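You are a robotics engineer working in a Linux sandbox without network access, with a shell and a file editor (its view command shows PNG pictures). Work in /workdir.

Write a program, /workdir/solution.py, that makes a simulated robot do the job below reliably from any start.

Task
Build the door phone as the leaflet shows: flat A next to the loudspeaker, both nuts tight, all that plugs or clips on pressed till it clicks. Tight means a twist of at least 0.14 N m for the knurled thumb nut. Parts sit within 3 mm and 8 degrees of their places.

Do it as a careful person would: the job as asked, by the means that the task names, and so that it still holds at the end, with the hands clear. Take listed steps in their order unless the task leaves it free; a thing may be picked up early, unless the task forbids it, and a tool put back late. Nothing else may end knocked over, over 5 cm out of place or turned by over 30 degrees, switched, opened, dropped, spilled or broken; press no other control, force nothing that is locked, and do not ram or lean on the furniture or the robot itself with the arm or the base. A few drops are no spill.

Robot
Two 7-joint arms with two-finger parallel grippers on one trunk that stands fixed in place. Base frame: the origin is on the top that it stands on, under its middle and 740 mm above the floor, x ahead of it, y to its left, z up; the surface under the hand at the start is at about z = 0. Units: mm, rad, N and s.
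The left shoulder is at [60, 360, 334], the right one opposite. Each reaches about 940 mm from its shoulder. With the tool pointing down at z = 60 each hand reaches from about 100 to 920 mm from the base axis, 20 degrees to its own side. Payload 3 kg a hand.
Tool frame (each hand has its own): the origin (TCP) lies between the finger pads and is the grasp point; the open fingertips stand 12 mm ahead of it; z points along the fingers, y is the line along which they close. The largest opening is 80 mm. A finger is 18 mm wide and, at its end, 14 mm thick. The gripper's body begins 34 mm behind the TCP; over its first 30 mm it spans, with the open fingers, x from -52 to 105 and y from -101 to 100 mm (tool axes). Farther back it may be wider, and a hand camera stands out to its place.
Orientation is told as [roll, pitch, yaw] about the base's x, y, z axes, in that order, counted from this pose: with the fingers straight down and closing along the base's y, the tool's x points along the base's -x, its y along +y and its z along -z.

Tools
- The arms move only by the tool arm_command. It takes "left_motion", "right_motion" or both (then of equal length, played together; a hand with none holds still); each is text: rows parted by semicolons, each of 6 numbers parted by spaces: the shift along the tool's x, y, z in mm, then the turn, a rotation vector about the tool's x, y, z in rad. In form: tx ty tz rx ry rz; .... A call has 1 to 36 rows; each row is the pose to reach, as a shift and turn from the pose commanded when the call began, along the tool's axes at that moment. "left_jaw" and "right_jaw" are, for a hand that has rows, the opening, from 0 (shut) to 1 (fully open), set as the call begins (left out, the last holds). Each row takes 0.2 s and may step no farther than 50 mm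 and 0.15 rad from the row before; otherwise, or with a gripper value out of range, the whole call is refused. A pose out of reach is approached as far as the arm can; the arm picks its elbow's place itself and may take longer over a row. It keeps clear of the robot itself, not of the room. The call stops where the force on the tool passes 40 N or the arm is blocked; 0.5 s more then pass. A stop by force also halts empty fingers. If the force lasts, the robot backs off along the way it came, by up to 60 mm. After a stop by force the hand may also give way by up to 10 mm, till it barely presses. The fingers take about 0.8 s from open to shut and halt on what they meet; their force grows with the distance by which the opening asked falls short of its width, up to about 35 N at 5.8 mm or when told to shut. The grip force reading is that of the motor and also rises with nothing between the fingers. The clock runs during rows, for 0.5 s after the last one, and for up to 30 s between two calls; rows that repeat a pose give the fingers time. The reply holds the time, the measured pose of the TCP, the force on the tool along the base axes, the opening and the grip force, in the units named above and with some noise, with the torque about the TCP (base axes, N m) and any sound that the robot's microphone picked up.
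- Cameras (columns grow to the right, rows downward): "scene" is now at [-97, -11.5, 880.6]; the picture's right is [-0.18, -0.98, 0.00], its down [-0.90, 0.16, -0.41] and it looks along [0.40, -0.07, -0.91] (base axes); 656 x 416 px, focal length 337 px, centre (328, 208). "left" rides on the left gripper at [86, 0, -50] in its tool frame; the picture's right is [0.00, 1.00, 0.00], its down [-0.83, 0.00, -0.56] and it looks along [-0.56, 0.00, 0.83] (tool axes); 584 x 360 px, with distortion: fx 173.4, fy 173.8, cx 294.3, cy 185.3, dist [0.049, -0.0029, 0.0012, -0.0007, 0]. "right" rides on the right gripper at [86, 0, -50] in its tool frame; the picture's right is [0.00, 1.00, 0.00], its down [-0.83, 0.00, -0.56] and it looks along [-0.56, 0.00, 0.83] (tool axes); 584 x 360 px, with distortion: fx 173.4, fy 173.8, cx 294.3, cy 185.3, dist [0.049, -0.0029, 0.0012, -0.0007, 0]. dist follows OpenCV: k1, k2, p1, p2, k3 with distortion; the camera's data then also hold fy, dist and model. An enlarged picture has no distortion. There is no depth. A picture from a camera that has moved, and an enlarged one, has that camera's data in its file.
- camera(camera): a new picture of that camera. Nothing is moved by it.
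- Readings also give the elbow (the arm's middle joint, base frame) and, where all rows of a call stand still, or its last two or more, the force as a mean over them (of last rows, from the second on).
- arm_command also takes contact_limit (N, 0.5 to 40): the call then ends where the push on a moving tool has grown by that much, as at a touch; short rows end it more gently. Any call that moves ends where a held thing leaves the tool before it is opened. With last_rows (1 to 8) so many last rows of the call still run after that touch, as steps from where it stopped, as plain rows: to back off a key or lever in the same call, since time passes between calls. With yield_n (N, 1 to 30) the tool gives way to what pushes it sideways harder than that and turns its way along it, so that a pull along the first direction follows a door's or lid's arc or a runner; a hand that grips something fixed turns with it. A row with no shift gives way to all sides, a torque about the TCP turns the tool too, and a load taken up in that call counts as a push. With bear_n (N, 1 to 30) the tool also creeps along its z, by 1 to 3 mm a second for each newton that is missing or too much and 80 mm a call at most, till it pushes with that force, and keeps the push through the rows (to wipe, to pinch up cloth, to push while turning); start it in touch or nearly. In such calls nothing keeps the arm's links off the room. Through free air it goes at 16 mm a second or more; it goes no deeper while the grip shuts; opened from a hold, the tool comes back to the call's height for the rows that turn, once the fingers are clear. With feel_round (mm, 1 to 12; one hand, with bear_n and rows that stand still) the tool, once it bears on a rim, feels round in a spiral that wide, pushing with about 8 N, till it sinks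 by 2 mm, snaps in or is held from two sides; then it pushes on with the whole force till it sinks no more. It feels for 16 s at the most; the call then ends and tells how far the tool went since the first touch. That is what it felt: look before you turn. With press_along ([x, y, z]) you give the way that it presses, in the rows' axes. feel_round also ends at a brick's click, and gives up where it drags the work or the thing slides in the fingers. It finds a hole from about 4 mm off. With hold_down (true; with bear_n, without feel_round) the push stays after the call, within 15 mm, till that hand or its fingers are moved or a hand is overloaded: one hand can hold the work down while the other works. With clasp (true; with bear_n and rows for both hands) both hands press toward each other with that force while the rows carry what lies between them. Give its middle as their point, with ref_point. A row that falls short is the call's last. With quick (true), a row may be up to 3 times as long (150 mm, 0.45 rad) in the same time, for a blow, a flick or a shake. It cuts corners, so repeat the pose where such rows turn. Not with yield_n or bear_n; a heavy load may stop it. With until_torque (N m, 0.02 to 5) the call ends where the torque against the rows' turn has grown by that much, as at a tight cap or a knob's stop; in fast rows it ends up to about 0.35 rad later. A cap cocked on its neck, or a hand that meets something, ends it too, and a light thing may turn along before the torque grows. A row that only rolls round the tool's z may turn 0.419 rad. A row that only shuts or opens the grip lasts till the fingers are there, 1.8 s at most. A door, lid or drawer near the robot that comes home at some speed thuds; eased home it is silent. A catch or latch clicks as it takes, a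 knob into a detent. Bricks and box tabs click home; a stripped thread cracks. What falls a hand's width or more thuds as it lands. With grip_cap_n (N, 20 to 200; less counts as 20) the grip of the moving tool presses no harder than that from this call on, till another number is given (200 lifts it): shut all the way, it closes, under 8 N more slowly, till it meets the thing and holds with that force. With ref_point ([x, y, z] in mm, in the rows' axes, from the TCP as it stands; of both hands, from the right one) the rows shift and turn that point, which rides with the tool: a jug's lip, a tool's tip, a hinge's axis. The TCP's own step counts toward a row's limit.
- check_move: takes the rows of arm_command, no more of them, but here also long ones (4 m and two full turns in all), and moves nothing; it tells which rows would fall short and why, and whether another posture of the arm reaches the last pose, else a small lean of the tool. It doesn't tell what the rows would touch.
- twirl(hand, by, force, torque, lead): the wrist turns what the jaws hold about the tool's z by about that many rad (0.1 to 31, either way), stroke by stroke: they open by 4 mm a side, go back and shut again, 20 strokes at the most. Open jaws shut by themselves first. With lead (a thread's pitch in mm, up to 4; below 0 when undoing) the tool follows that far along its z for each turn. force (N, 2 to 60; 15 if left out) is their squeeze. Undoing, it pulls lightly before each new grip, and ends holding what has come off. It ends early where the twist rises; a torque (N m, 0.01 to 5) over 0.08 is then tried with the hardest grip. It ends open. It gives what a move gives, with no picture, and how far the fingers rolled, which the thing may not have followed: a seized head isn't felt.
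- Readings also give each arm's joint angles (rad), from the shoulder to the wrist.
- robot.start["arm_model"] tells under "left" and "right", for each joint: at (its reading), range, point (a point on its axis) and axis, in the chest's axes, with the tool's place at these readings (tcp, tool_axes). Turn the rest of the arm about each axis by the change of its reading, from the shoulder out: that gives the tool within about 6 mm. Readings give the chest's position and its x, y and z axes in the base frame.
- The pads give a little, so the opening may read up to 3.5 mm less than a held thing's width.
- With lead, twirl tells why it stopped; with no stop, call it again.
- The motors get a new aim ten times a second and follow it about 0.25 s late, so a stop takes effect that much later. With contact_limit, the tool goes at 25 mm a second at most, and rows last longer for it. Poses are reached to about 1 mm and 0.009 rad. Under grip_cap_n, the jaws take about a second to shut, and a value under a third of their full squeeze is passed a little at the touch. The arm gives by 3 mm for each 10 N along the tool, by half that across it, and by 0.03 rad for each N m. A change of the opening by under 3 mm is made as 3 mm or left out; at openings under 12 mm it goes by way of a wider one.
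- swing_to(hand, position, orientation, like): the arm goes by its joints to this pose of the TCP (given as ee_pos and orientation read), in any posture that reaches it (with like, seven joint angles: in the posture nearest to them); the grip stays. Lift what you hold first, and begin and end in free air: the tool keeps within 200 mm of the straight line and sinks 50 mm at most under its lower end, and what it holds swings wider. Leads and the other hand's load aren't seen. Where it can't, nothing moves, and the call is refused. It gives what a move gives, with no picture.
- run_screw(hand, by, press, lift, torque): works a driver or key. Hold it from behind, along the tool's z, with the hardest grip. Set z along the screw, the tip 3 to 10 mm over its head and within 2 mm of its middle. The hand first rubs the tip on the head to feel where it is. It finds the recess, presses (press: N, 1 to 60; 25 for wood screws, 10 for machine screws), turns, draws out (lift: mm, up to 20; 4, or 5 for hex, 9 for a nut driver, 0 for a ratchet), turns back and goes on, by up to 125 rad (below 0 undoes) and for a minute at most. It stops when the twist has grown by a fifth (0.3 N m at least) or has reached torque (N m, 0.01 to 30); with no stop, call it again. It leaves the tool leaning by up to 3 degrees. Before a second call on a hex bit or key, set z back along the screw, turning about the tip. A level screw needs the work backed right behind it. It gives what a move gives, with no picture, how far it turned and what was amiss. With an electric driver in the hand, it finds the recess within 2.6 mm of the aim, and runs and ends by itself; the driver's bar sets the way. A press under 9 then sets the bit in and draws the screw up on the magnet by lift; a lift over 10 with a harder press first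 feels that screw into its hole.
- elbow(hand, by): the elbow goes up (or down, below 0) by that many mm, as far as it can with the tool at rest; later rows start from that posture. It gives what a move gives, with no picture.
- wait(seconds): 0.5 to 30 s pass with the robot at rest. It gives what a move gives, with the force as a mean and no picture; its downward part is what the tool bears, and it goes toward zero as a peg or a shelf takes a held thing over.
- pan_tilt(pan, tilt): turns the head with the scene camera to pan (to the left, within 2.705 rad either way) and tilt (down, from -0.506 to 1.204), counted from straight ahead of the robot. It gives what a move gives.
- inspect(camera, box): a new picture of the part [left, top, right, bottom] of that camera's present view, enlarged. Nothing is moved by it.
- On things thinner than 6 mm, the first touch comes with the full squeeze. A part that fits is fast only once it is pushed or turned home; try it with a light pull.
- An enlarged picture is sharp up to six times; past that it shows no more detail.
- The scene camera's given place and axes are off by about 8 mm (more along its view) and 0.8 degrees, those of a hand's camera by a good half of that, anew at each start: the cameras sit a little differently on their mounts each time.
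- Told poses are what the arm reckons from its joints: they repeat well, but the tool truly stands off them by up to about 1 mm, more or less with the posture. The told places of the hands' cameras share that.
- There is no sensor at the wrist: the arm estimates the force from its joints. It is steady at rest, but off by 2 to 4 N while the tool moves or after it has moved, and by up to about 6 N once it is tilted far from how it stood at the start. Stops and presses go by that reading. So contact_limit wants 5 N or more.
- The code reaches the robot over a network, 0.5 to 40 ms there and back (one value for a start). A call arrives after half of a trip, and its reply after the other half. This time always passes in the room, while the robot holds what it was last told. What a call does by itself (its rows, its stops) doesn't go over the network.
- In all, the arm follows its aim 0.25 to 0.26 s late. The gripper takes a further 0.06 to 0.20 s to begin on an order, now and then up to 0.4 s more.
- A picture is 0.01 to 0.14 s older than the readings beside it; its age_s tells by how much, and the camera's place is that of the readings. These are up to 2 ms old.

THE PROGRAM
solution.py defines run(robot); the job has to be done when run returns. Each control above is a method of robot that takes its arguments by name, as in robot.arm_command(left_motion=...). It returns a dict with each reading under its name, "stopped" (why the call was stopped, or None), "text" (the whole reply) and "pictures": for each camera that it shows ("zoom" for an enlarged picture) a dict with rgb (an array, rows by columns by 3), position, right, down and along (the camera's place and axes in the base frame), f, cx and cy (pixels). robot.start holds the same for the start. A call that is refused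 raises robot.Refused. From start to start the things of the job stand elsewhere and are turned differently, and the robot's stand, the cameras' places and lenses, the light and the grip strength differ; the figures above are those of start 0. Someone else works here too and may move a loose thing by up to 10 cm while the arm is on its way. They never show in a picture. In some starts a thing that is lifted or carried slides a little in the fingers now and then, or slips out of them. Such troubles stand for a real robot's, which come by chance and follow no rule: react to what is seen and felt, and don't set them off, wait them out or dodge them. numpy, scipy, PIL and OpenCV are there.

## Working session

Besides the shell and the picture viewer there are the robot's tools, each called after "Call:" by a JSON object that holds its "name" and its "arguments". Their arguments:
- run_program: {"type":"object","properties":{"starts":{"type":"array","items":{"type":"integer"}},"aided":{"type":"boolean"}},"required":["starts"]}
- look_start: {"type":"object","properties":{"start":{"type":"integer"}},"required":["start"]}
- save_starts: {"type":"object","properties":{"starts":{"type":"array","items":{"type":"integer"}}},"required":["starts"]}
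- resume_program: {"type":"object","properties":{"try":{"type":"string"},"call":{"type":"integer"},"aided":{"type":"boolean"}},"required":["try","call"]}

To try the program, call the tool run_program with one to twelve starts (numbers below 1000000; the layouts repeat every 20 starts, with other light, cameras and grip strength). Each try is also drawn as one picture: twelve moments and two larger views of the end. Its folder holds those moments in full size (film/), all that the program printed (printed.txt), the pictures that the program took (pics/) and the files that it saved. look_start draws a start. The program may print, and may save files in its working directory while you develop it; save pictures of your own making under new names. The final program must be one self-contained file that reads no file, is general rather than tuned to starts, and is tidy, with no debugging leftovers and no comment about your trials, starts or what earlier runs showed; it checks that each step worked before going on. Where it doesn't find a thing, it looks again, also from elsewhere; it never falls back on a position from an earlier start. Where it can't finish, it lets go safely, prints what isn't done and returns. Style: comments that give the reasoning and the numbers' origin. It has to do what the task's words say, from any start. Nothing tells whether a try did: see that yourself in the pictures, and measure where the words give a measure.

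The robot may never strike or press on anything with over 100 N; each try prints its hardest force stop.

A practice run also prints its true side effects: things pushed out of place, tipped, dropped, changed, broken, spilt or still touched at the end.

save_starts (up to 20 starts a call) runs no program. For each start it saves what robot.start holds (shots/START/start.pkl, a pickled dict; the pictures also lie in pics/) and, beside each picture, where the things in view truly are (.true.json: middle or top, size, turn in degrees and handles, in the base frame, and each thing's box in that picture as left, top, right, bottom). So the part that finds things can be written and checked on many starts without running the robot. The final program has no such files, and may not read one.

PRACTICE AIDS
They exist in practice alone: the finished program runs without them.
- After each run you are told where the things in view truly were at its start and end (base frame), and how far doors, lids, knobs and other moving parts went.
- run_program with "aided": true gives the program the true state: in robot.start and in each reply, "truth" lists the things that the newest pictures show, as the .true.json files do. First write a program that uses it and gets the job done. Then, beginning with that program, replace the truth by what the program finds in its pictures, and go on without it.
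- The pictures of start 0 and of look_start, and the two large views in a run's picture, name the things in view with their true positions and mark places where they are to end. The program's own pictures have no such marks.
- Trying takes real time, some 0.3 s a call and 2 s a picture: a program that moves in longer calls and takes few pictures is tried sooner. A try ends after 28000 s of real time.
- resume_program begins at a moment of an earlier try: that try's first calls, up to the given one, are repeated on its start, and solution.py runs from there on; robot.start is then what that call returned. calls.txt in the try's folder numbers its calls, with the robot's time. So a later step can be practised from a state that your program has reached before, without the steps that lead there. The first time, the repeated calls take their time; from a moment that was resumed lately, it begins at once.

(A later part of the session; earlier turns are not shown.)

```bash
cd /workdir && cat src/i_plan.py
```

```text
# ---------------------------------------------------------------------------
# Planning: how to take a part so that it can go where it belongs
# ---------------------------------------------------------------------------

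SPINS = np.array([pose(axes=axes) for axes in about(2, np.arange(24) * np.pi / 12)])
STEEPEST = np.radians(50)  # lean of the hand; beyond it the gripper's body comes down on the table
LEAST_GAP = 1.2  # mm; the arm and the pictures are good to about 1 mm together
LET_GO = 4.0  # mm by which the jaws open to let go; smaller changes aren't made exactly
NO_WAY = np.inf, None


@functools.lru_cache(maxsize=None)
def holds(kind):
    """The ways to hold a part, as arrays: the tool in the part's frame, the width, and how poor the hold is.

    A round part's holds may be spun about its axis; they are listed once.
    """
    tools, widths, costs = [], [], []
    sides, depths = np.array(list(itertools.product((0, -3, 3, -6, 6, -8, 8, -10, 10, -11.5, 11.5),
                                                    (6, 7, 8, 8.5, 9.5, 11, 12.5, 14.5, 17, 24)))).T
    for number, ((frame, size, is_round), axis) in enumerate(kind.grips):
        half, by_wall = np.divide(size, 2), is_round and axis == 1
        # A round wall needs 2.5 mm of pad on either side of the line that it touches.
        half[0] = 2.5 if by_wall else half[0]
        face = np.array(list(itertools.product(*([0] if k == axis else np.arange(0.25 - extent, extent, 0.5)
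                                                 for k, extent in enumerate(half)))))
        if is_round and not by_wall:
            face = face[np.hypot(face[:, 0], face[:, 1]) < half[0]]
        for closing in np.eye(3)[axis] * ([[1]] if by_wall and not kind.symmetry else [[1], [-1]]):
            for angle in np.arange(1 if is_round and not by_wall else 24) * np.pi / 12:
                axes = frame_along(turn(closing * angle) @ np.eye(3)[axis - 1], closing)
                x, _, z = (face @ axes).T
                tips = z.min() + depths
                touched = (np.abs(x - sides[:, None]) < 9) & (z < tips[:, None]) & (z > tips[:, None] - 18)
                area = touched.sum(1) / 4
                if by_wall:
                    lines = touched.reshape(len(tips), 10, -1).sum(2) / 2
                    area = np.where(lines.min(1) >= 3, 7 * lines.mean(1), 0)
                for k in np.flatnonzero(area >= 40):
                    tools.append(frame @ pose(axes @ [sides[k], 0, tips[k] - FINGERTIP], axes))
                    widths.append(size[axis])
                    costs.append(3 * shortfall(area[k], 100 if by_wall else 160) + 0.04 * abs(sides[k]) + 0.15 * number)
    tools, widths, costs = np.array(tools), np.array(widths, float), np.array(costs)
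    # The fingers may touch nothing of the part but the faces that they take, nor on their way there.
    own, deeper = Blocks(kind.blocks), tools @ pose(EZ)
    free = ((own.gap(placed_balls(deeper, finger_balls(widths + 1)), 2) > 0.4)
            & (own.gap(placed_balls(deeper, GRIPPER_BODY), 2) > 1))
    for back in (0, 15, 30):
        free &= own.gap(placed_balls(tools @ pose(-back * EZ), finger_balls(widths + 12)), 2) > 1
    return tools[free], widths[free], costs[free]


@functools.lru_cache(maxsize=None)
def outline(kind):
    """Points on a part's edges, and every 20 mm within it, so that no other part fits between them."""
    corners, edges = kind.shape.corners, kind.shape.points
    grid = as_balls(list(itertools.product(*(np.linspace(low, high, int(high - low) // 20 + 2)
                                             for low, high in zip(corners.min(0), corners.max(0))))))
    return np.vstack([as_balls(edges[::len(edges) // 40]), grid[Blocks(kind.blocks).gaps(grid) < 0.5]])


def lean(tools):
    return np.arccos(np.clip(-tools[..., 2, 2], -1, 1))


def spins(kind):
    return SPINS if kind.symmetry == 0 else SPINS[:1]


def spun_toward(kind, frame, direction):
    """A round part's frame, spun so that its x comes nearest to that direction."""
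    x, y, _ = direction @ frame[:3, :3]
    return frame @ pose(axes=about(2, np.arctan2(y, x))) if kind.symmetry == 0 else frame


def cheapest(costs, finish, patience=400, floor=0.1):
    """The best (total, result) of finish(k) -> (more cost, result), tried in the order of the costs.

    floor is about the least that finish adds.
    """
    best = NO_WAY
    for k in np.argsort(costs)[:patience]:
        if costs[k] >= best[0] - floor:
            break
        more, result = finish(k)
        best = min(best, (costs[k] + more, result), key=lambda option: option[0])
    return best


def remembered(method):
    """Keeps a planner's answers, for poses that agree to a few millimetres and degrees."""
    @functools.wraps(method)
    def lookup(self, *arguments):
        key = (method, *(tuple(np.round(a[:3] * [9, 9, 9, 0.07] + 0.13).ravel()) if isinstance(a, np.ndarray) else a
                         for a in arguments))
        if key not in self.answers:
            self.answers[key] = method(self, *arguments)
        return self.answers[key]
    return lookup


@dataclass
class Pick:
    """A way to take a part. tool and hold are the hand's pose in the part's frame, before and after the jaws shut.

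    spin is the turn of a round part's frame about its axis that they go with.
    """

    hand: str
    spin: np.ndarray
    tool: np.ndarray
    hold: np.ndarray
    width: float
    opening: float


class Planner:
    """Weighs the ways to get one part to one seat. A cost of 1 is a noticeable drawback."""

    def __init__(self, rig, part, seat):
        self.rig, self.scene, self.part, self.kind, self.seat = rig, rig.scene, part, part.kind, seat
        self.room = Blocks(self.scene.blocks(without=part))
        self.answers = {}

    @remembered
    def reach(self, hand, tool):
        """The cost of swinging to above a pose and coming down to it."""
        way_down = np.linspace(raised(tool, SWING_HEIGHT), tool, 6)[:-1]
        if self.room.gap(placed_balls(way_down, GRIPPER_BODY), 5).min() < 3:
            return np.inf
        return line_cost(hand, way_down[0], tool, self.room, parked_balls(OTHER[hand]))[0]

    def crowding(self, tools, openings, least=LEAST_GAP):
        """The cost of how near the gripper comes to things, for many poses at once."""
        gaps = self.room.gap(placed_balls(tools, GRIPPER_BODY), 10) - 2
        for opening in openings:
            near = gaps >= least
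            if near.any():
                fingers = finger_balls(np.broadcast_to(opening, len(tools))[near])
                gaps[near] = np.minimum(gaps[near], self.room.gap(placed_balls(tools[near], fingers), 5))
        return np.where(gaps >= least, 1.5 * shortfall(gaps, 4.5), np.inf)

    def placing(self, hand, hold, width, frames, costs=0.0):
        """(cost, the tool's pose) for the best of these frames to put the part in."""
        tools = frames @ hold
        costs = costs + self.setbacks(hand, tools) + np.where(lean(tools) < STEEPEST, 3 * lean(tools) ** 2, np.inf)
        upright = np.isfinite(costs)
        if upright.any():
            # The margin is there for the error of a grip; a hold that has been measured needs less.
            least = LEAST_GAP / 3 if hold is self.part.hold else LEAST_GAP
            costs[upright] += self.crowding(tools[upright], (width, width + LET_GO), least)
        return cheapest(costs, lambda k: (self.reach(hand, tools[k]), tools[k]), 60)

    def seating(self, hand, hold, width, frame=None):
        # A nut is turned about the tool's own axis.
        if self.kind is NUT and (lean(hold) > 0.06 or np.hypot(*hold[:2, 3]) > 1.5):
            return NO_WAY
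        frames = self.scene.seat_frame(self.seat) @ spins(self.kind) if frame is None else frame[None]
        return self.placing(hand, hold, width, frames)

    def clutter(self):
        """All that stands on the table and the board."""
        return Blocks([b for b in self.scene.blocks(without=self.part)[1:] if b[1][:2] != BOARD_SIZE])

    def places(self, up):
        """Frames in which the part is on the board with that direction up, and costs for little room and odd turns."""
        frames, costs = [], []
        for yaw in np.arange(8) * np.pi / 4:
            flat = grounded(self.kind, turn(EZ * yaw) @ shortest_turn(up, EZ))
            # Best is the turn that it has in the phone; a part that lies is best taken with its top away from the robot.
            askew = angle_between(flat[:3, 1 if up[2] else 2], EY)
            for x, y in itertools.product(np.arange(-300, 301, 30), (-62, 30, 70, 100, 130)):
                frames.append(self.scene.chassis @ shifted(flat, [x, y, 0]))
                costs.append(0.6 * askew + abs(x) / 400)
        frames = np.array(frames)
        outlines = placed_balls(frames, outline(self.kind))
        gaps = self.clutter.gap(outlines)
        free = self.scene.level(outlines[..., :3]).all(1) & (gaps > 6)
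        # Where it lies now it has just proved awkward.
        stays = np.linalg.norm(frames[:, :2, 3] - self.part.frame[:2, 3], axis=1) < 40
        return frames[free], (costs + 3 * shortfall(gaps, 45) + stays)[free]

    def free_places(self):
        """The places in which the part would lie still; its usual way of lying is preferred."""
        found = [(self.places(up), 3 * (number > 0)) for number, up in rests_of(self.kind)]
        return (np.concatenate([frames for (frames, _), _ in found]),
                np.concatenate([costs + odd for (_, costs), odd in found]))

    def setting_down(self, hand, hold, width):
        frames, costs = self.free_places
        frames = frames @ inverse(spun_toward(self.kind, np.eye(4), -hold[:3, 2]))
        best = np.argsort(costs + 3 * lean(frames @ hold) ** 2 + 99 * (lean(frames @ hold) > STEEPEST))[:150]
        return self.placing(hand, hold, width, frames[best], costs[best])

    def standing_up(self, hand, hold, width):
        """The last resort: the part is put on the board as it hangs in an upright hand, though it may then fall over."""
        frames, costs = self.places(-hold[:3, 2])
        frames[:, 2, 3] += np.maximum(BOARD_TOP + FINGERTIP + 3 - (frames @ hold)[:, 2, 3], 0)
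        return self.placing(hand, hold, width, frames, costs)

    @remembered
    def awkwardness(self, frame):
        """The cost of taking the part if it lay there; 10 if it can't be taken."""
        costs, options = self.picks(frame)
        tools = [frame @ spin @ tool for _, spin, tool, _ in options]
        return min(10, *(cheapest(costs, lambda k: (self.reach(hand, tools[k]), None), 300)[0] for hand in HANDS))

    def shoves(self, way):
        """Poses with the shut fingers just behind the part or just over it, to move it that way: costs and tools."""
        part, costs, tools = self.part, [], []
        own = Blocks(placed_blocks(part.frame, self.kind.blocks))
        low, high = np.percentile(place(part.frame, self.kind.shape.corners)[:, 2], [0, 100])
        ray = part.middle - np.outer(np.arange(150), way)
        rim = ray[np.flatnonzero(own.gaps(as_balls(ray)) < 1).max(initial=0)]
        tilts = [0 * EZ] + [turn(EZ * k * np.pi / 2) @ way * angle for k in range(4) for angle in (0.25, 0.5, 0.8)]
        # The lower it is pushed, the less it tips.
        heights = [height for height in (3, 8, 13) if height < high - low - 8] + [high - low - 5]
        for tilt, k in itertools.product(tilts, range(4)):
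            axes = turn(tilt) @ turn(EZ * k * np.pi / 2) @ frame_along(-EZ, way)
            for back, height in itertools.product(np.arange(10, 25, 2), heights):
                tools.append(pose(np.r_[(rim - back * way)[:2], low + height] - FINGERTIP * axes[:, 2], axes))
                costs.append(height / 12 + np.linalg.norm(tilt))
        # Dragged by its top, it needs no room behind it, but follows the fingers for only about half of the way.
        for k, ahead, aside in itertools.product(range(4), (6, 14, 20), (0, -7, 7)):
            spot = rim + ahead * way + aside * np.cross(EZ, way)
            tools.append(pose([*spot[:2], high + FINGERTIP + 3], about(2, k * np.pi / 2) @ frame_along(-EZ, way)))
            costs.append(2.5 + (ahead + abs(aside)) / 12)
        costs, tools = np.array(costs), np.array(tools)
        gaps = own.gap(placed_balls(tools, finger_balls(0)), 6)
        good = (gaps > 1.5) & (gaps < 4.5) & (own.gap(placed_balls(tools, GRIPPER_BODY), 6) > 5)
        return costs[good], tools[good]

    def shoving(self):
        """(cost, (hand, tool, shift)) for sliding the part to a roomier place with the shut fingers."""
        part, all_costs, moves = self.part, [], []
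        points = placed_balls(part.frame, outline(self.kind))
        for way in about(2, np.arange(16) * np.pi / 8) @ EX:
            costs, tools = self.shoves(way)
            for shift in np.outer((25, 50, 80), way):
                # Lifted by 3 mm, the part is clear of what it lies on. Nearer a column, it would be out of all reach.
                path = points + as_balls(np.outer([0.3, 0.6, 1], shift) + 3 * EZ)[:, None]
                to_trunk = ball_gap(np.array([points, *path]), TRUNK)
                if not len(tools) or self.room.gap(path).min() < 0.5 or to_trunk.min() < min(to_trunk[0] - 2, 60):
                    break
                for share in (0, 0.5, 1):
                    costs = costs + self.crowding(tools + pose(share * shift) - np.eye(4), (0,)) / 3
                costs, tools = costs[np.isfinite(costs)], tools[np.isfinite(costs)]
                ending = (3 * shortfall(self.clutter.gap(path[-1]), 45) + 3 * shortfall(to_trunk[-1], 100)
                          + np.linalg.norm(part.middle + shift - self.scene.chassis[:3, 3]) / 100)
                for hand in HANDS:
                    all_costs += list(costs + ending + self.setbacks(hand, tools))
                    moves += [(hand, tool, shift) for tool in tools]

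        def finish(k):
            hand, tool, shift = moves[k]
            cost = max(self.reach(hand, tool), self.reach(hand, shifted(tool, shift)))
            return cost + (self.awkwardness(shifted(part.frame, shift)) if cost < np.inf else 0), moves[k]

        return cheapest(np.array(all_costs), finish, len(moves), 1.0)

    @functools.lru_cache(maxsize=2)
    def seatable(self, hand):
        """Straight holds that this hand can seat the part with: tools, widths and costs."""
        tools, widths, costs = holds(self.kind)
        straight = np.flatnonzero((lean(tools) < 0.1) & (np.abs(tools[:, :2, 3]).max(1) < 7))
        costs = np.array([costs[k] + self.seating(hand, tools[k], widths[k])[0] for k in straight])
        good, turns = straight[np.isfinite(costs)], spins(self.kind)[::3]
        return ((turns[:, None] @ tools[good]).reshape(-1, 4, 4), np.tile(widths[good], len(turns)),
                np.tile(costs[np.isfinite(costs)], len(turns)))

    @remembered
    def meeting(self, giver, offset):
        """(cost, the giver's pose) for a hand-over; offset is the taker's pose in the giver's frame."""
        # Both hands come from above and from their own sides, as far as the angle between them lets them.
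        apart = unit(EZ - offset[:3, 2])
        below = unit(EZ + offset[:3, 2] + 0.01 * unit(np.cross(apart, EX + 0.3 * EY)))
        own, across = frame_along(below, apart), frame_along(-EZ, -HANDS[giver] * EY)
        options = [(0.8 * np.abs(turns).sum() + z / 200, pose(place(self.scene.chassis, [x, 30, z]),
                    turn(EZ * turns[0]) @ turn(EY * turns[1]) @ turn(EX * turns[2]) @ across @ own.T))
                   for turns in itertools.product((0, -0.5, 0.5), (0, -0.5, 0.5, -1.2, 1.2), (0, -0.3, 0.3))
                   for x in (-90, 0, 90) for z in (150, 240)]
        costs, tools = map(np.array, zip(*options))
        return cheapest(costs + self.setbacks(giver, tools),
                        lambda k: (self.pair_cost(giver, tools[k], tools[k] @ offset), tools[k]), 90, 1.0)

    def pair_cost(self, giver, giving, taking):
        tools = np.array([giving, backed_off(giving, HOVER), taking, backed_off(taking, HOVER)])
        if self.room.gap(placed_balls(tools, GRIPPER_BODY)).min() < 30:
            return np.inf
        first, joints = line_cost(giver, *tools[:2], self.room, parked_balls(OTHER[giver]))
        if first == np.inf:
            return first
        # The grippers are checked against each other more finely; here only the arm behind the giver counts.
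        arm = obstacle(giver, joints)[:-len(GRIPPER_BODY) - 2]
        return first + line_cost(OTHER[giver], tools[3], tools[2], self.room, arm)[0]

    def takers(self, giver, hold, width):
        """The other hand's holds that leave the giver room: costs, picks, and the taker's poses in the giver's frame."""
        taker, least = OTHER[giver], 1.0 if hold is self.part.hold else 2.0
        tools, widths, costs = self.seatable(taker)
        offsets, gaps = inverse(hold) @ tools, np.full(len(tools), np.inf)
        fingers = Blocks(finger_blocks(width) + finger_blocks(width + 2 * LET_GO))
        # Fingers against fingers, the taker's body against the giver's fingers, and all of it against the giver's body.
        for gap in (lambda k: fingers.gap(placed_balls(offsets[k], finger_balls(widths[k])), 6),
                    lambda k: fingers.gap(placed_balls(offsets[k], finger_balls(widths[k] + 10)), 6),
                    lambda k: fingers.gap(placed_balls(offsets[k], GRIPPER_BODY)) - 8,
                    lambda k: ball_gap(placed_balls(offsets[k], finger_balls(widths[k] + 10)[:, ::8]), GRIPPER_BODY) - 8,
                    lambda k: ball_gap(placed_balls(offsets[k], GRIPPER_BODY), GRIPPER_BODY) - 8):
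            left = np.flatnonzero(gaps >= least)
            if len(left):
                gaps[left] = np.minimum(gaps[left], gap(left))
        picks = [Pick(taker, np.eye(4), tool, tool, width, width + 10) for tool, width in zip(tools, widths)]
        return costs + np.where(gaps >= least, 2 * shortfall(gaps, 5), np.inf), picks, offsets

    def handing(self, giver, hold, width):
        """(cost, the giver's pose) for passing the part to the other hand."""
        costs, _, offsets = self.takers(giver, hold, width)
        return cheapest(costs, lambda k: self.meeting(giver, offsets[k]), 10, 2.2)

    def taking(self, giver, hold, width, giving):
        """(cost, the other hand's pick) with the giver at that pose."""
        costs, picks, offsets = self.takers(giver, hold, width)
        return cheapest(costs, lambda k: (self.pair_cost(giver, giving, giving @ offsets[k]), picks[k]), 40)

    def picks(self, frame):
        """Every way to take the part if it lies so, the arms aside: costs and (hold's number, spin, tool, opening)."""
        kind = self.kind
        tools, widths, costs = holds(kind)
        # Spun so that a round part that lies has holds that close level.
        up = EZ if abs(frame[2, 2]) < 0.99 else self.scene.chassis[:3, 0]
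        turns = inverse(frame) @ spun_toward(kind, frame, up) @ spins(kind)
        spin, index = np.nonzero(lean(frame @ turns[:, None] @ tools) < STEEPEST)
        frames, widths = frame @ turns[spin], widths[index]
        costs = costs[index] + 2 * lean(frames @ tools[index]) ** 2
        all_costs, options = [], []
        # The jaws square a part that they meet up to 10 degrees askew, which may gain room beside the leaflet.
        askew = [(side * roll, 9, drawback) for roll, drawback in ((0.09, 1), (0.17, 4)) for side in (-1, 1)]
        for roll, spare, drawback in [(0, 12, 0), (0, 7, 0.3), (0, 4.5, 0.9)] + askew:
            rolled, openings = tools[index] @ pose(axes=turn(EX * roll)), np.minimum(widths + spare, FULL_OPENING)
            for batch in np.array_split(np.arange(len(index)), len(index) // 400 + 1):
                if len(batch):
                    crowding = self.crowding(frames[batch] @ rolled[batch], (openings[batch], widths[batch]))
                    for k, cost in zip(batch[np.isfinite(crowding)], crowding[np.isfinite(crowding)]):
                        all_costs.append(costs[k] + cost + drawback)
                        options.append((index[k], turns[spin[k]], rolled[k], openings[k]))
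        return np.array(all_costs), options

    def setbacks(self, hand, tools):
        """The cost of being like poses that failed: within about 25 mm and 25 degrees, the more so with the same hand."""
        return sum((1 + (hand == other)) * np.exp(-(((tools - failed)[:, :3] / [0.6, 0.6, 0.6, 25]) ** 2).sum((1, 2)))
                   for other, failed in self.scene.failed)

    @remembered
    def onward(self, way, hand, index):
        """The cost of going on in that way with one of the listed holds."""
        tools, widths, _ = holds(self.kind)
        return way(hand, tools[index], widths[index])[0]

    def pick(self, only_to_move=False):
        """The best pick: one that can be seated at once, else one to hand over, else one to put it elsewhere."""
        self.room = Blocks(self.scene.blocks(without=self.part))
        costs, options = self.picks(self.part.frame)
        if not options:
            return None
        listed, widths, _ = holds(self.kind)
        tools = self.part.frame @ np.array([spin @ tool for _, spin, tool, _ in options])
        # A hand that is there already saves a swing, the more so if it needn't turn.
        near = {hand: np.linalg.norm(self.rig.tool(hand)[:3, 3] - self.part.middle) < 220 for hand in HANDS}
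        turns = {hand: np.linalg.norm(tools[:, :3, :3] - self.rig.tool(hand)[:3, :3], axis=(1, 2)) for hand in HANDS}
        costs = np.concatenate([costs + (0.15 * turns[hand] if near[hand] else 0.6) + self.setbacks(hand, tools)
                                for hand in HANDS])
        best = NO_WAY
        ways = (self.seating, 0, 0.2), (self.handing, 1, 3.5), (self.setting_down, 8, 0.6), (self.standing_up, 30, 0.6)
        for way, extra, floor in ways[2:3] if only_to_move else ways:
            def finish(k):
                hand, (index, spin, tool, opening) = list(HANDS)[k // len(options)], options[k % len(options)]
                # Holds from above are seated, holds from the side or from below handed over.
                if way == (self.seating if lean(listed[index]) > STEEPEST else self.handing):
                    return NO_WAY
                cost = self.reach(hand, tools[k % len(options)])
                cost += self.onward(way, hand, index) if cost < np.inf else 0
                return cost, Pick(hand, spin, tool, listed[index], widths[index], opening)
            if best[0] > extra + floor:
                best = min(best, cheapest(costs + extra, finish, len(costs), floor), key=lambda option: option[0])
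        return best[1]
```

```bash
cd /workdir && cat src/j_look.py src/d_parts.py
```

```text
# ---------------------------------------------------------------------------
# Close looks: at a part that lies, at a part in the hand, and at the chassis
# ---------------------------------------------------------------------------

PRINT_GRAIN = 0.2  # mm a pixel in the picture of a plate's lettering


@functools.lru_cache(maxsize=None)
def inked_word():
    """The word FLAT where it stands on a plate's top of 22 x 6 mm."""
    ink = np.zeros((round(6 / PRINT_GRAIN), round(22 / PRINT_GRAIN)), np.uint8)
    for stroke in np.round(16 * ((LETTERING.reshape(-1, 2, 2) + [11, 3]) / PRINT_GRAIN - 0.5)).astype(np.int32):
        cv2.polylines(ink, [stroke], False, 255, 2, cv2.LINE_AA, 4)
    return cv2.GaussianBlur(np.float32(ink), (0, 0), 1.3)


def legibility(frame, view):
    """How well a plate's top reads as FLAT in that frame, and with the plate turned end for end."""
    top = place(frame, [0, 0, 25])
    if view.scale(top) * frame[:3, 2] @ unit(view.eye - top) < 1.2:
        return np.zeros(2)
    along, up = np.meshgrid(*(np.arange(PRINT_GRAIN / 2 - half, half, PRINT_GRAIN) for half in (11.6, 4)))
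    patch = view.sample(view.project(place(frame, np.stack([-up, along, 25 + 0 * up], -1))))
    # The print is light on the dark plates and dark on the yellow one.
    level = patch.mean(-1)
    ink = np.abs(level - np.median(level))
    return np.array([cv2.matchTemplate(ink, np.ascontiguousarray(inked_word()[::way, ::way]),
                                       cv2.TM_CCOEFF_NORMED).max() for way in (1, -1)])


def bore_shade(frame, view, end):
    """The brightness in the middle of a nut's end, as a share of that round it."""
    x, y = np.meshgrid(*[np.arange(-7, 7.1, 0.25)] * 2)
    level = view.sample(view.project(place(frame, np.stack([x, y, end + 0 * x], -1)))).mean(-1)
    level, radius = cv2.GaussianBlur(level, (0, 0), 3), np.hypot(x, y)
    return (level[radius < 2.5].min() + 5) / (np.percentile(level[(radius > 4.5) & (radius < 7)], 25) + 5)


def righted(kind, frame, view):
    """The frame, turned end for end if a name plate's lettering or a nut's bore says so."""
    if kind in PLATES:
        straight, turned = legibility(frame, view)
        if turned > max(straight + 0.08, 0.4):
            return frame @ pose(axes=about(2, np.pi))
    elif kind is NUT:
        facing = frame[:3, 2] @ unit(view.eye - place(frame, kind.shape.middle))
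        # Only the foot has a bore. It reads about 0.3, and the plain top 0.85 and more.
        if abs(facing) > 0.35 and (bore_shade(frame, view, 15 * (facing > 0)) < 0.7) == (facing > 0):
            return frame @ pose(15 * EZ, about(0, np.pi))
    return frame


def refitted(scene, part, view):
    """The part fitted anew from where it was last seen."""
    view.explain(view.screens)
    starts = part.frame, sharpened(part.kind.shape, view, part.frame)
    return max((settled(scene, part.kind, start, view, scene.neighbours(part)) for start in starts),
               key=lambda fitted: fitted.score)


def fitted_in_phone(scene, kind, frame, view):
    """A part that stands in the phone, fitted by those of its edges that the phone doesn't hide."""
    phone = [(assembly(scene.seated), scene.chassis)] * (kind is not COVER)
    fit = fit_edges(kind.shape, frame, view, leeway(frame, np.eye(3), [1.5] * 3, [0.05] * 3), screens=phone)
    return Part(kind, righted(kind, fit.frame, view), fit.found - 0.1)


def look_at(rig, hand, part, afresh):
    """Bring a lying part's frame up to date; tells whether it is still about there.

    Afresh, all its attitudes are tried again, and its neighbours are measured too.
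    """
    scene, kind = rig.scene, part.kind
    view = rig.view(hand, part.middle, min(kind.shape.radius + (30 if afresh else 15), 130))
    others = [other for other in scene.loose if other is not part]
    options, in_phone = [refitted(scene, part, view)], scene.over_phone(part.middle)
    if afresh or options[0].score < part.score - 0.15:
        options += search(scene, [view], [kind], part.middle, (0, 0), others, anywhere=in_phone)
    if in_phone:
        # It may have dropped straight into its seat.
        seats = [scene.seat_frame(seat) for other, seat in steps_left(scene.seated) if other is kind]
        options += [fitted_in_phone(scene, kind, frame, view) for frame in [part.frame, *seats]
                    if np.linalg.norm((frame - part.frame)[:2, 3]) < 15]
    best = max(options, key=lambda option: option.score)
    if best.score < LIKELY:
        return False
    part.frame, part.score = spun_toward(kind, righted(kind, best.frame, view), part.frame[:3, 0]), best.score
    for other in others:
        if afresh and showing([view], other.middle, 5):
            again = refitted(scene, other, view)
            other.frame = again.frame if again.score > 0.55 else other.frame
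    return True


def fits_between_pads(shape, guess, tool, view):
    """Fits of a held part that may have slid or turned in the plane of the pads."""
    middle = place(guess, shape.middle)
    sight = unit(np.cross(tool[:3, 1], np.cross(middle - view.eye, tool[:3, 1])))
    frames = [shifted(turned_about(guess, tool[:3, 3], angle * tool[:3, 1]), depth * sight)
              for angle in np.arange(-6, 7) * min(0.08, 3 / shape.radius) for depth in range(-12, 13, 3)]
    # Across the pads it can be off only by what the camera is.
    shifts = [along * np.cross(sight, tool[:3, 1]) + across * tool[:3, 1]
              for along in np.arange(-12, 12.1, 0.5) for across in (0, -0.7, 0.7, -1.4, 1.4)]
    starts = [guess] + [frame for _, frame in best_placings(shape, view, frames, np.array(shifts), 3, 0.4)]
    fits = [fit_edges(shape, start, view, leeway(start, tool[:3, :3], [2, 0.5, 2], [0.015, 0.1, 0.015]))
            for start in starts]
    unturned = leeway(guess, tool[:3, :3], [1, 0.5, 1], [0.01, 0.002, 0.01])
    return fits + [fit_edges(shape, guess, view, unturned, reaches) for reaches in ((2.5, 1.2, 0.7), (0.9, 0.7))]


def measure_hold(rig, view):
    """Fit the held part to a picture of its own hand's camera."""
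    part = rig.held
    shape, tool = part.kind.shape, rig.tool(part.hand)
    expected = tool @ inverse(part.hold)

    def merit(fit):
        """Mostly it hasn't moved, and a small turn or a shift along the sight shows only faintly."""
        step = step_between(expected, fit.frame)
        return fit.found - min(0.015 * np.linalg.norm(step[:3]), 0.05) - min(3 * np.linalg.norm(step[3:]), 0.04)

    view.explain(view.screens)
    fit = max(fits_between_pads(shape, expected, tool, view), key=merit)
    # The pads square a part, unless they have it by a shallow edge; then it may hang up to 10 degrees askew.
    for roll in (0.09, -0.09, 0.045, -0.045, 0.135, -0.135, 0.18, -0.18):
        if fit.found < 0.65:
            askew = turned_about(expected, place(tool, 8 * EZ), roll * tool[:3, 0])
            rival = max(fits_between_pads(shape, askew, tool, view), key=merit)
            fit = rival if rival.found > fit.found + 0.08 else fit
    if fit.found < 0.4:
        raise Trouble(f"the {part.kind.name} doesn't sit in the fingers as it should")
    part.frame, part.score = righted(part.kind, fit.frame, view), fit.found
    part.hold = inverse(part.frame) @ tool
    view.screens.append((shape, part.frame))


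def look_in_hand(rig):
    part = rig.held
    middle = place(rig.tool(part.hand) @ inverse(part.hold), part.kind.shape.middle)
    measure_hold(rig, rig.view(part.hand, middle, part.kind.shape.radius + 12))


def measure_chassis(rig, view):
    """Bring the chassis' frame up to date: its board lies loose, and each posture of an arm errs differently."""
    scene = rig.scene
    view.explain(view.screens)
    # The wider the search, the more millimetres of edge it takes to rule out a chance match.
    for reach, least in ((4, 50), (25, 120), (110, 200)):
        fit = track(assembly(scene.seated), levelled(scene.chassis), view, reach, 1.5)
        if fit.found > 0.5 and fit.length > least:
            scene.chassis = fit.frame
            return
    raise Trouble("the chassis isn't where it was")


def watch(rig, point, distance):
    """Bring a camera over a place; returns the hand, which is the one that gets there most easily."""
    room, options = Blocks(rig.scene.blocks()), []
    for hand, yaw, angle, (tip, roll) in itertools.product(
            HANDS, np.arange(-2, 3) * np.pi / 4, (0.3, 0.6), ((0, 0), *itertools.product((0.4, 0.8), (0, 0.4, -0.4)))):
        tool = aimed(rig, hand, point, distance, turn(EY * tip) @ turn(EX * roll) @ turn(EZ * yaw) @ DOWN, angle)
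        sight = point - place(tool, rig.camera_mount(hand)[:3, 3])
        far = np.linalg.norm(rig.tool(hand)[:3, 3] - tool[:3, 3]) / 500
        if room.gap(placed_balls(tool, np.vstack([GRIPPER_BODY, FINGER_BEADS]))) > 20:
            options.append((2 * angle_between(sight, -EZ) + 0.2 * abs(yaw) + far + 9 * (tool[2, 3] < 90), hand, tool))
    cost, best = cheapest(np.array([option[0] for option in options]),
                          lambda k: (rig.posture(*options[k][1:], room)[0], options[k][1:]))
    if cost == np.inf:
        raise Trouble(f"neither camera gets a view of {point.round()}")
    rig.travel(*best)
    return best[0]


# ---------------------------------------------------------------------------
# The parts: their bulk, where they can be gripped, and where they belong
# ---------------------------------------------------------------------------


def block(size, low, high, at=(0, 0)):
    """A box, or with one size a cylinder, as (frame, size, is round)."""
    return pose([*at, (low + high) / 2]), (size[0], size[-1], high - low), len(size) == 1


def placed_blocks(frame, blocks):
    return [(frame @ own, size, is_round) for own, size, is_round in blocks]


@dataclass(eq=False)
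class Kind:
    """One kind of part.

    grips: (block, axis) for each pair of faces that the jaws can take.
    rests: the part's directions that point up when it lies still on a level top, the usual one first.
    seats: where its foot ends up, in the chassis' frame.
    entry: how far it goes in from the first possible touch.
    catch: from how far above its seat a light push no longer takes it down.
    symmetry: how often it looks the same in a full turn; 0 if it is round.
    """

    name: str
    shape: Shape
    blocks: list
    grips: list
    rests: list
    seats: list
    entry: float
    catch: float = 0.0
    symmetry: int = 1
    clicks: bool = False
    paint: str = "dark"


def round_kind(name, faces, diameter, height, seats, entry, rests=(EZ, -EZ), shank=0, **more):
    whole = block((diameter,), 0, height)
    return Kind(name, Shape(faces, 0.7), [whole], [(block((diameter,), shank, height), 1), (whole, 2)],
                rests, seats, entry, symmetry=0, **more)


def plate_kind(letter, colour, x):
    body, whole = block((14, 26), 7, 25), block((14, 26), 0, 25)
    return Kind(f"name plate {letter}", Shape(plate_faces(colour), 0.7), [whole],
                [(body, 1), (body, 0), (block((11, 23), 0, 25), 2)], (EZ, EX, EY, -EZ), [(x, PLATE_Y, 11)], 7,
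                symmetry=2, paint=colour)


CAMERA_BODY, LENS, FOB_BODY = block((30, 30), 5, 17), block((14,), 17, 29), block((28, 40), 5, 19)
HOOD_WALLS = [block((3, 65), 0, 52, (-31, 0))] + [
    block((length, 3), 0, height, (length / 2 - 32.5, y)) for y in (-31, 31) for length, height in ((45, 52), (65, 42))]

CAMERA = Kind("camera module", Shape(camera_faces(), 0.7), [block((30, 30), 0, 17), LENS],
              [(CAMERA_BODY, 1), (CAMERA_BODY, 0), (LENS, 1)], (EZ,), [(CAMERA_X, 0, 11)], 5, 3, clicks=True,
              paint="green")
SPEAKER = round_kind("loudspeaker", speaker_faces(), 36, 15, [(SPEAKER_X, 0, 10)], 5)
FOB = Kind("fob reader", Shape(fob_faces(), 0.7), [block((28, 40), 0, 19)],
           [(FOB_BODY, 1), (FOB_BODY, 0), (block((18, 26), 0, 19), 2)], (EZ, -EZ, EX, -EX), [(FOB_X, 0, 11)], 5,
           2, clicks=True, paint="blue")
PLATES = [plate_kind(*plate) for plate in zip("ABC", ("red", "yellow", "teal"), FLATS_X)]
# The push beside the fob reader goes in first, while the fingers still have room on its other side.
PUSH = round_kind("bell push", push_faces(), 13, 26, [(x, PUSH_Y, 11) for x in FLATS_X[::-1]], 7, rests=(EX, -EZ),
                  shank=7, catch=1.5, clicks=True, paint="chrome")
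# The cover is taken at its middle, as the pads can't keep it level from elsewhere.
COVER = Kind("cover", Shape(cover_faces()), [block((276, 58), 0, 30)], [(block((14, 58), 0, 30), 1)], (EZ,),
             [(0, 0, 4)], 20, paint="steel")
NUT = round_kind("thumb nut", nut_faces(), 20, 15, [(x, 0, 34) for x in (-STUD_X, STUD_X)], 8, (EZ, EX, -EZ),
                 catch=5)
BEZEL = round_kind("lens bezel", bezel_faces(), 26, 12, [(CAMERA_X, 0, 34)], 6, catch=3, clicks=True)
# The hood is taken over its centre of mass; pressed nearer its closed end, it tips instead of clicking.
HOOD = Kind("rain hood", Shape(hood_faces()), HOOD_WALLS,
            [(block((22, 65), 0, 52, (-11, 0)), 1), (block((3, 20), 0, 52, (-31, 0)), 0)], (EZ, EX, EY, -EY),
            [(-109, 0, 4)], 30, 25, clicks=True)

# In the order of the leaflet's steps.
KINDS = [CAMERA, SPEAKER, FOB, *PLATES, PUSH, COVER, NUT, BEZEL, HOOD]
STEPS = [(kind, seat) for kind in KINDS for seat in kind.seats]

FIXTURE = Shape(base_faces() + socket_faces() + nest_faces(), 2)
NEST_SHAPES = {at: Shape(socket(rect, outer, hole, 0, NEST_HEIGHT, "dark", at), 2) for outer, hole, at in NESTS}
LEAFLET = Shape(leaflet_faces(), 2)
CAPTION = Shape([(rect(144, 7, DECAL, (0, -70.5)), "white")], 2)  # the line of print on the board
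# Board, nests and chassis in the chassis' frame; then the heap of cloth and the post beyond the board's TOP end.
BENCH = ([block(BOARD_SIZE, -BOARD_TOP, 0, BOARD_MIDDLE), block(CRADLE, 0, 5), block((270, 52), 0, 10),
          block((27, 27), 0, 16, (CAMERA_X, 0)), block((43.4,), 0, 15, (SPEAKER_X, 0)),
          block((25, 33), 0, 16, (FOB_X, 0))]
         + [block(outer, 0, NEST_HEIGHT, at) for outer, _, at in NESTS]
         + [block((16, 46), 0, 18, (x, 0)) for x in FLATS_X]
         + [block((size,), 0, top, (x, 0)) for x in (-STUD_X, STUD_X) for size, top in ((9, 31), (5, 42))]
         + [block((230,), -BOARD_TOP, 70, (-489, 121)), block((170,), 0, 135, (-489, 121)),
            block((140,), 0, 900, (-710, 210))])
# The table is 1200 x 800 mm, with the chassis in its middle. Round it stand a cabinet, a wall, a machine and a desk.
FURNITURE = [block((600, 2000), 0, 350, (-960, 0)), block((600, 2000), 0, 2000, (-1060, 0)),
             block((3000, 600), 0, 2000, (0, 730)), block((600, 600), 0, 150, (920, 400))]
TABLE = block((4000, 4000), -100, 0)
LEAFLET_BLOCKS = placed_blocks(LEAFLET_SHEET, [block(LEAFLET_SIZE, -150, 0, (0, 155))])


def steps_left(seated):
    return [step for step in STEPS if step not in seated]


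@functools.lru_cache(maxsize=2)
def assembly(seated):
    """The chassis with these parts built in.

    The base's edges don't count, as it is dark on dark. Nor do those of the small parts, which have
    play, except when the cover is next: then they hide the sockets, and the cover has to pass over them.
    """
    faces, backing = socket_faces(), base_faces()
    cover_is_next = steps_left(seated)[:1] == [(COVER, COVER.seats[0])]
    for kind, seat in seated:
        counted = faces if kind is COVER or cover_is_next else backing
        counted.extend((corners + seat, colour) for corners, colour in kind.shape.faces)
    return Shape(faces, backing=backing)


@dataclass(eq=False)
class Part:
    """A part and where it was last seen; hold is the tool's pose in its frame while a hand has it."""

    kind: Kind
    frame: np.ndarray
    score: float = 0.0
    hand: str = None
    hold: np.ndarray = None
    width: float = 0.0
    misses: int = 0  # grips that came to nothing
    made_way: bool = False  # it has been moved for the sake of another part

    @property
    def middle(self):
        return place(self.frame, self.kind.shape.middle)


class Scene:
    """Where everything is believed to be."""

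    def __init__(self):
        self.chassis = self.leaflet = None
        self.loose = []  # parts that lie about
        self.seated = ()  # (kind, seat) of the parts that are built in
        self.lost_at = None  # where a part was last before it went missing
        self.failed = []  # (hand, tool pose) of the picks that came to nothing
        self.mistaken = []  # parts that weren't there when a hand came for them
        self.standpoints = itertools.cycle(((0, 0), (-70, 60), (60, -60)))  # so that each survey sees it differently

    def lying(self, kind):
        return [part for part in self.loose if part.kind is kind]

    def lose(self, part):
        self.loose = [other for other in self.loose if other is not part]
        self.lost_at = part.middle

    def mark_seated(self, part, seat):
        self.loose.remove(part)
        self.seated += ((part.kind, seat),)

    def mark_loose(self, kind, seat):
        self.seated = tuple(step for step in self.seated if step != (kind, seat))
        self.loose.append(Part(kind, self.seat_frame(seat)))
        return self.loose[-1]

    @property
    def covered(self):
        return (COVER, COVER.seats[0]) in self.seated

    def seat_frame(self, seat):
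        return self.chassis @ pose(seat)

    def items(self, without=None):
        """(kind, frame) of all parts that aren't in a hand."""
        return ([(kind, self.seat_frame(seat)) for kind, seat in self.seated]
                + [(part.kind, part.frame) for part in self.loose if part is not without])

    def blocks(self, without=None):
        blocks = [TABLE]
        if self.chassis is not None:
            blocks += placed_blocks(self.chassis, BENCH + FURNITURE)
        if self.leaflet is not None:
            blocks += placed_blocks(self.leaflet, LEAFLET_BLOCKS)
        for kind, frame in self.items(without):
            blocks += placed_blocks(frame, kind.blocks)
        return blocks

    def level(self, points, margin=0.0):
        """Height of the table, or of the board for places within that margin of it."""
        local = place(inverse(self.chassis), points)[..., :2] - BOARD_MIDDLE
        return BOARD_TOP * (np.abs(local) < np.divide(BOARD_SIZE, 2) + margin).all(-1)

    def nests_under(self, point):
        local = place(inverse(self.chassis), point)[:2]
        return [(shape, self.chassis) for at, shape in NEST_SHAPES.items() if np.linalg.norm(local - at) < 8]

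    def neighbours(self, part):
        """(shape, frame) of what stands near enough to hide some of a part."""
        phone = [(assembly(self.seated), self.chassis)] if self.over_phone(part.middle, 60) else []
        return phone * (part.kind is not COVER) + [
            (other.kind.shape, other.frame) for other in self.loose
            if other is not part and np.linalg.norm(other.middle - part.middle) < 60 + other.kind.shape.radius]

    def over_phone(self, point, margin=0):
        return (np.abs(place(inverse(self.chassis), point)[:2]) - margin < (142, 30)).all()

    def ground(self, point):
        """The place under a point where a thing would lie; on the phone that is the sockets or the cover."""
        return np.r_[point[:2], self.level(point) + (34 if self.covered else 15) * self.over_phone(point)]
```

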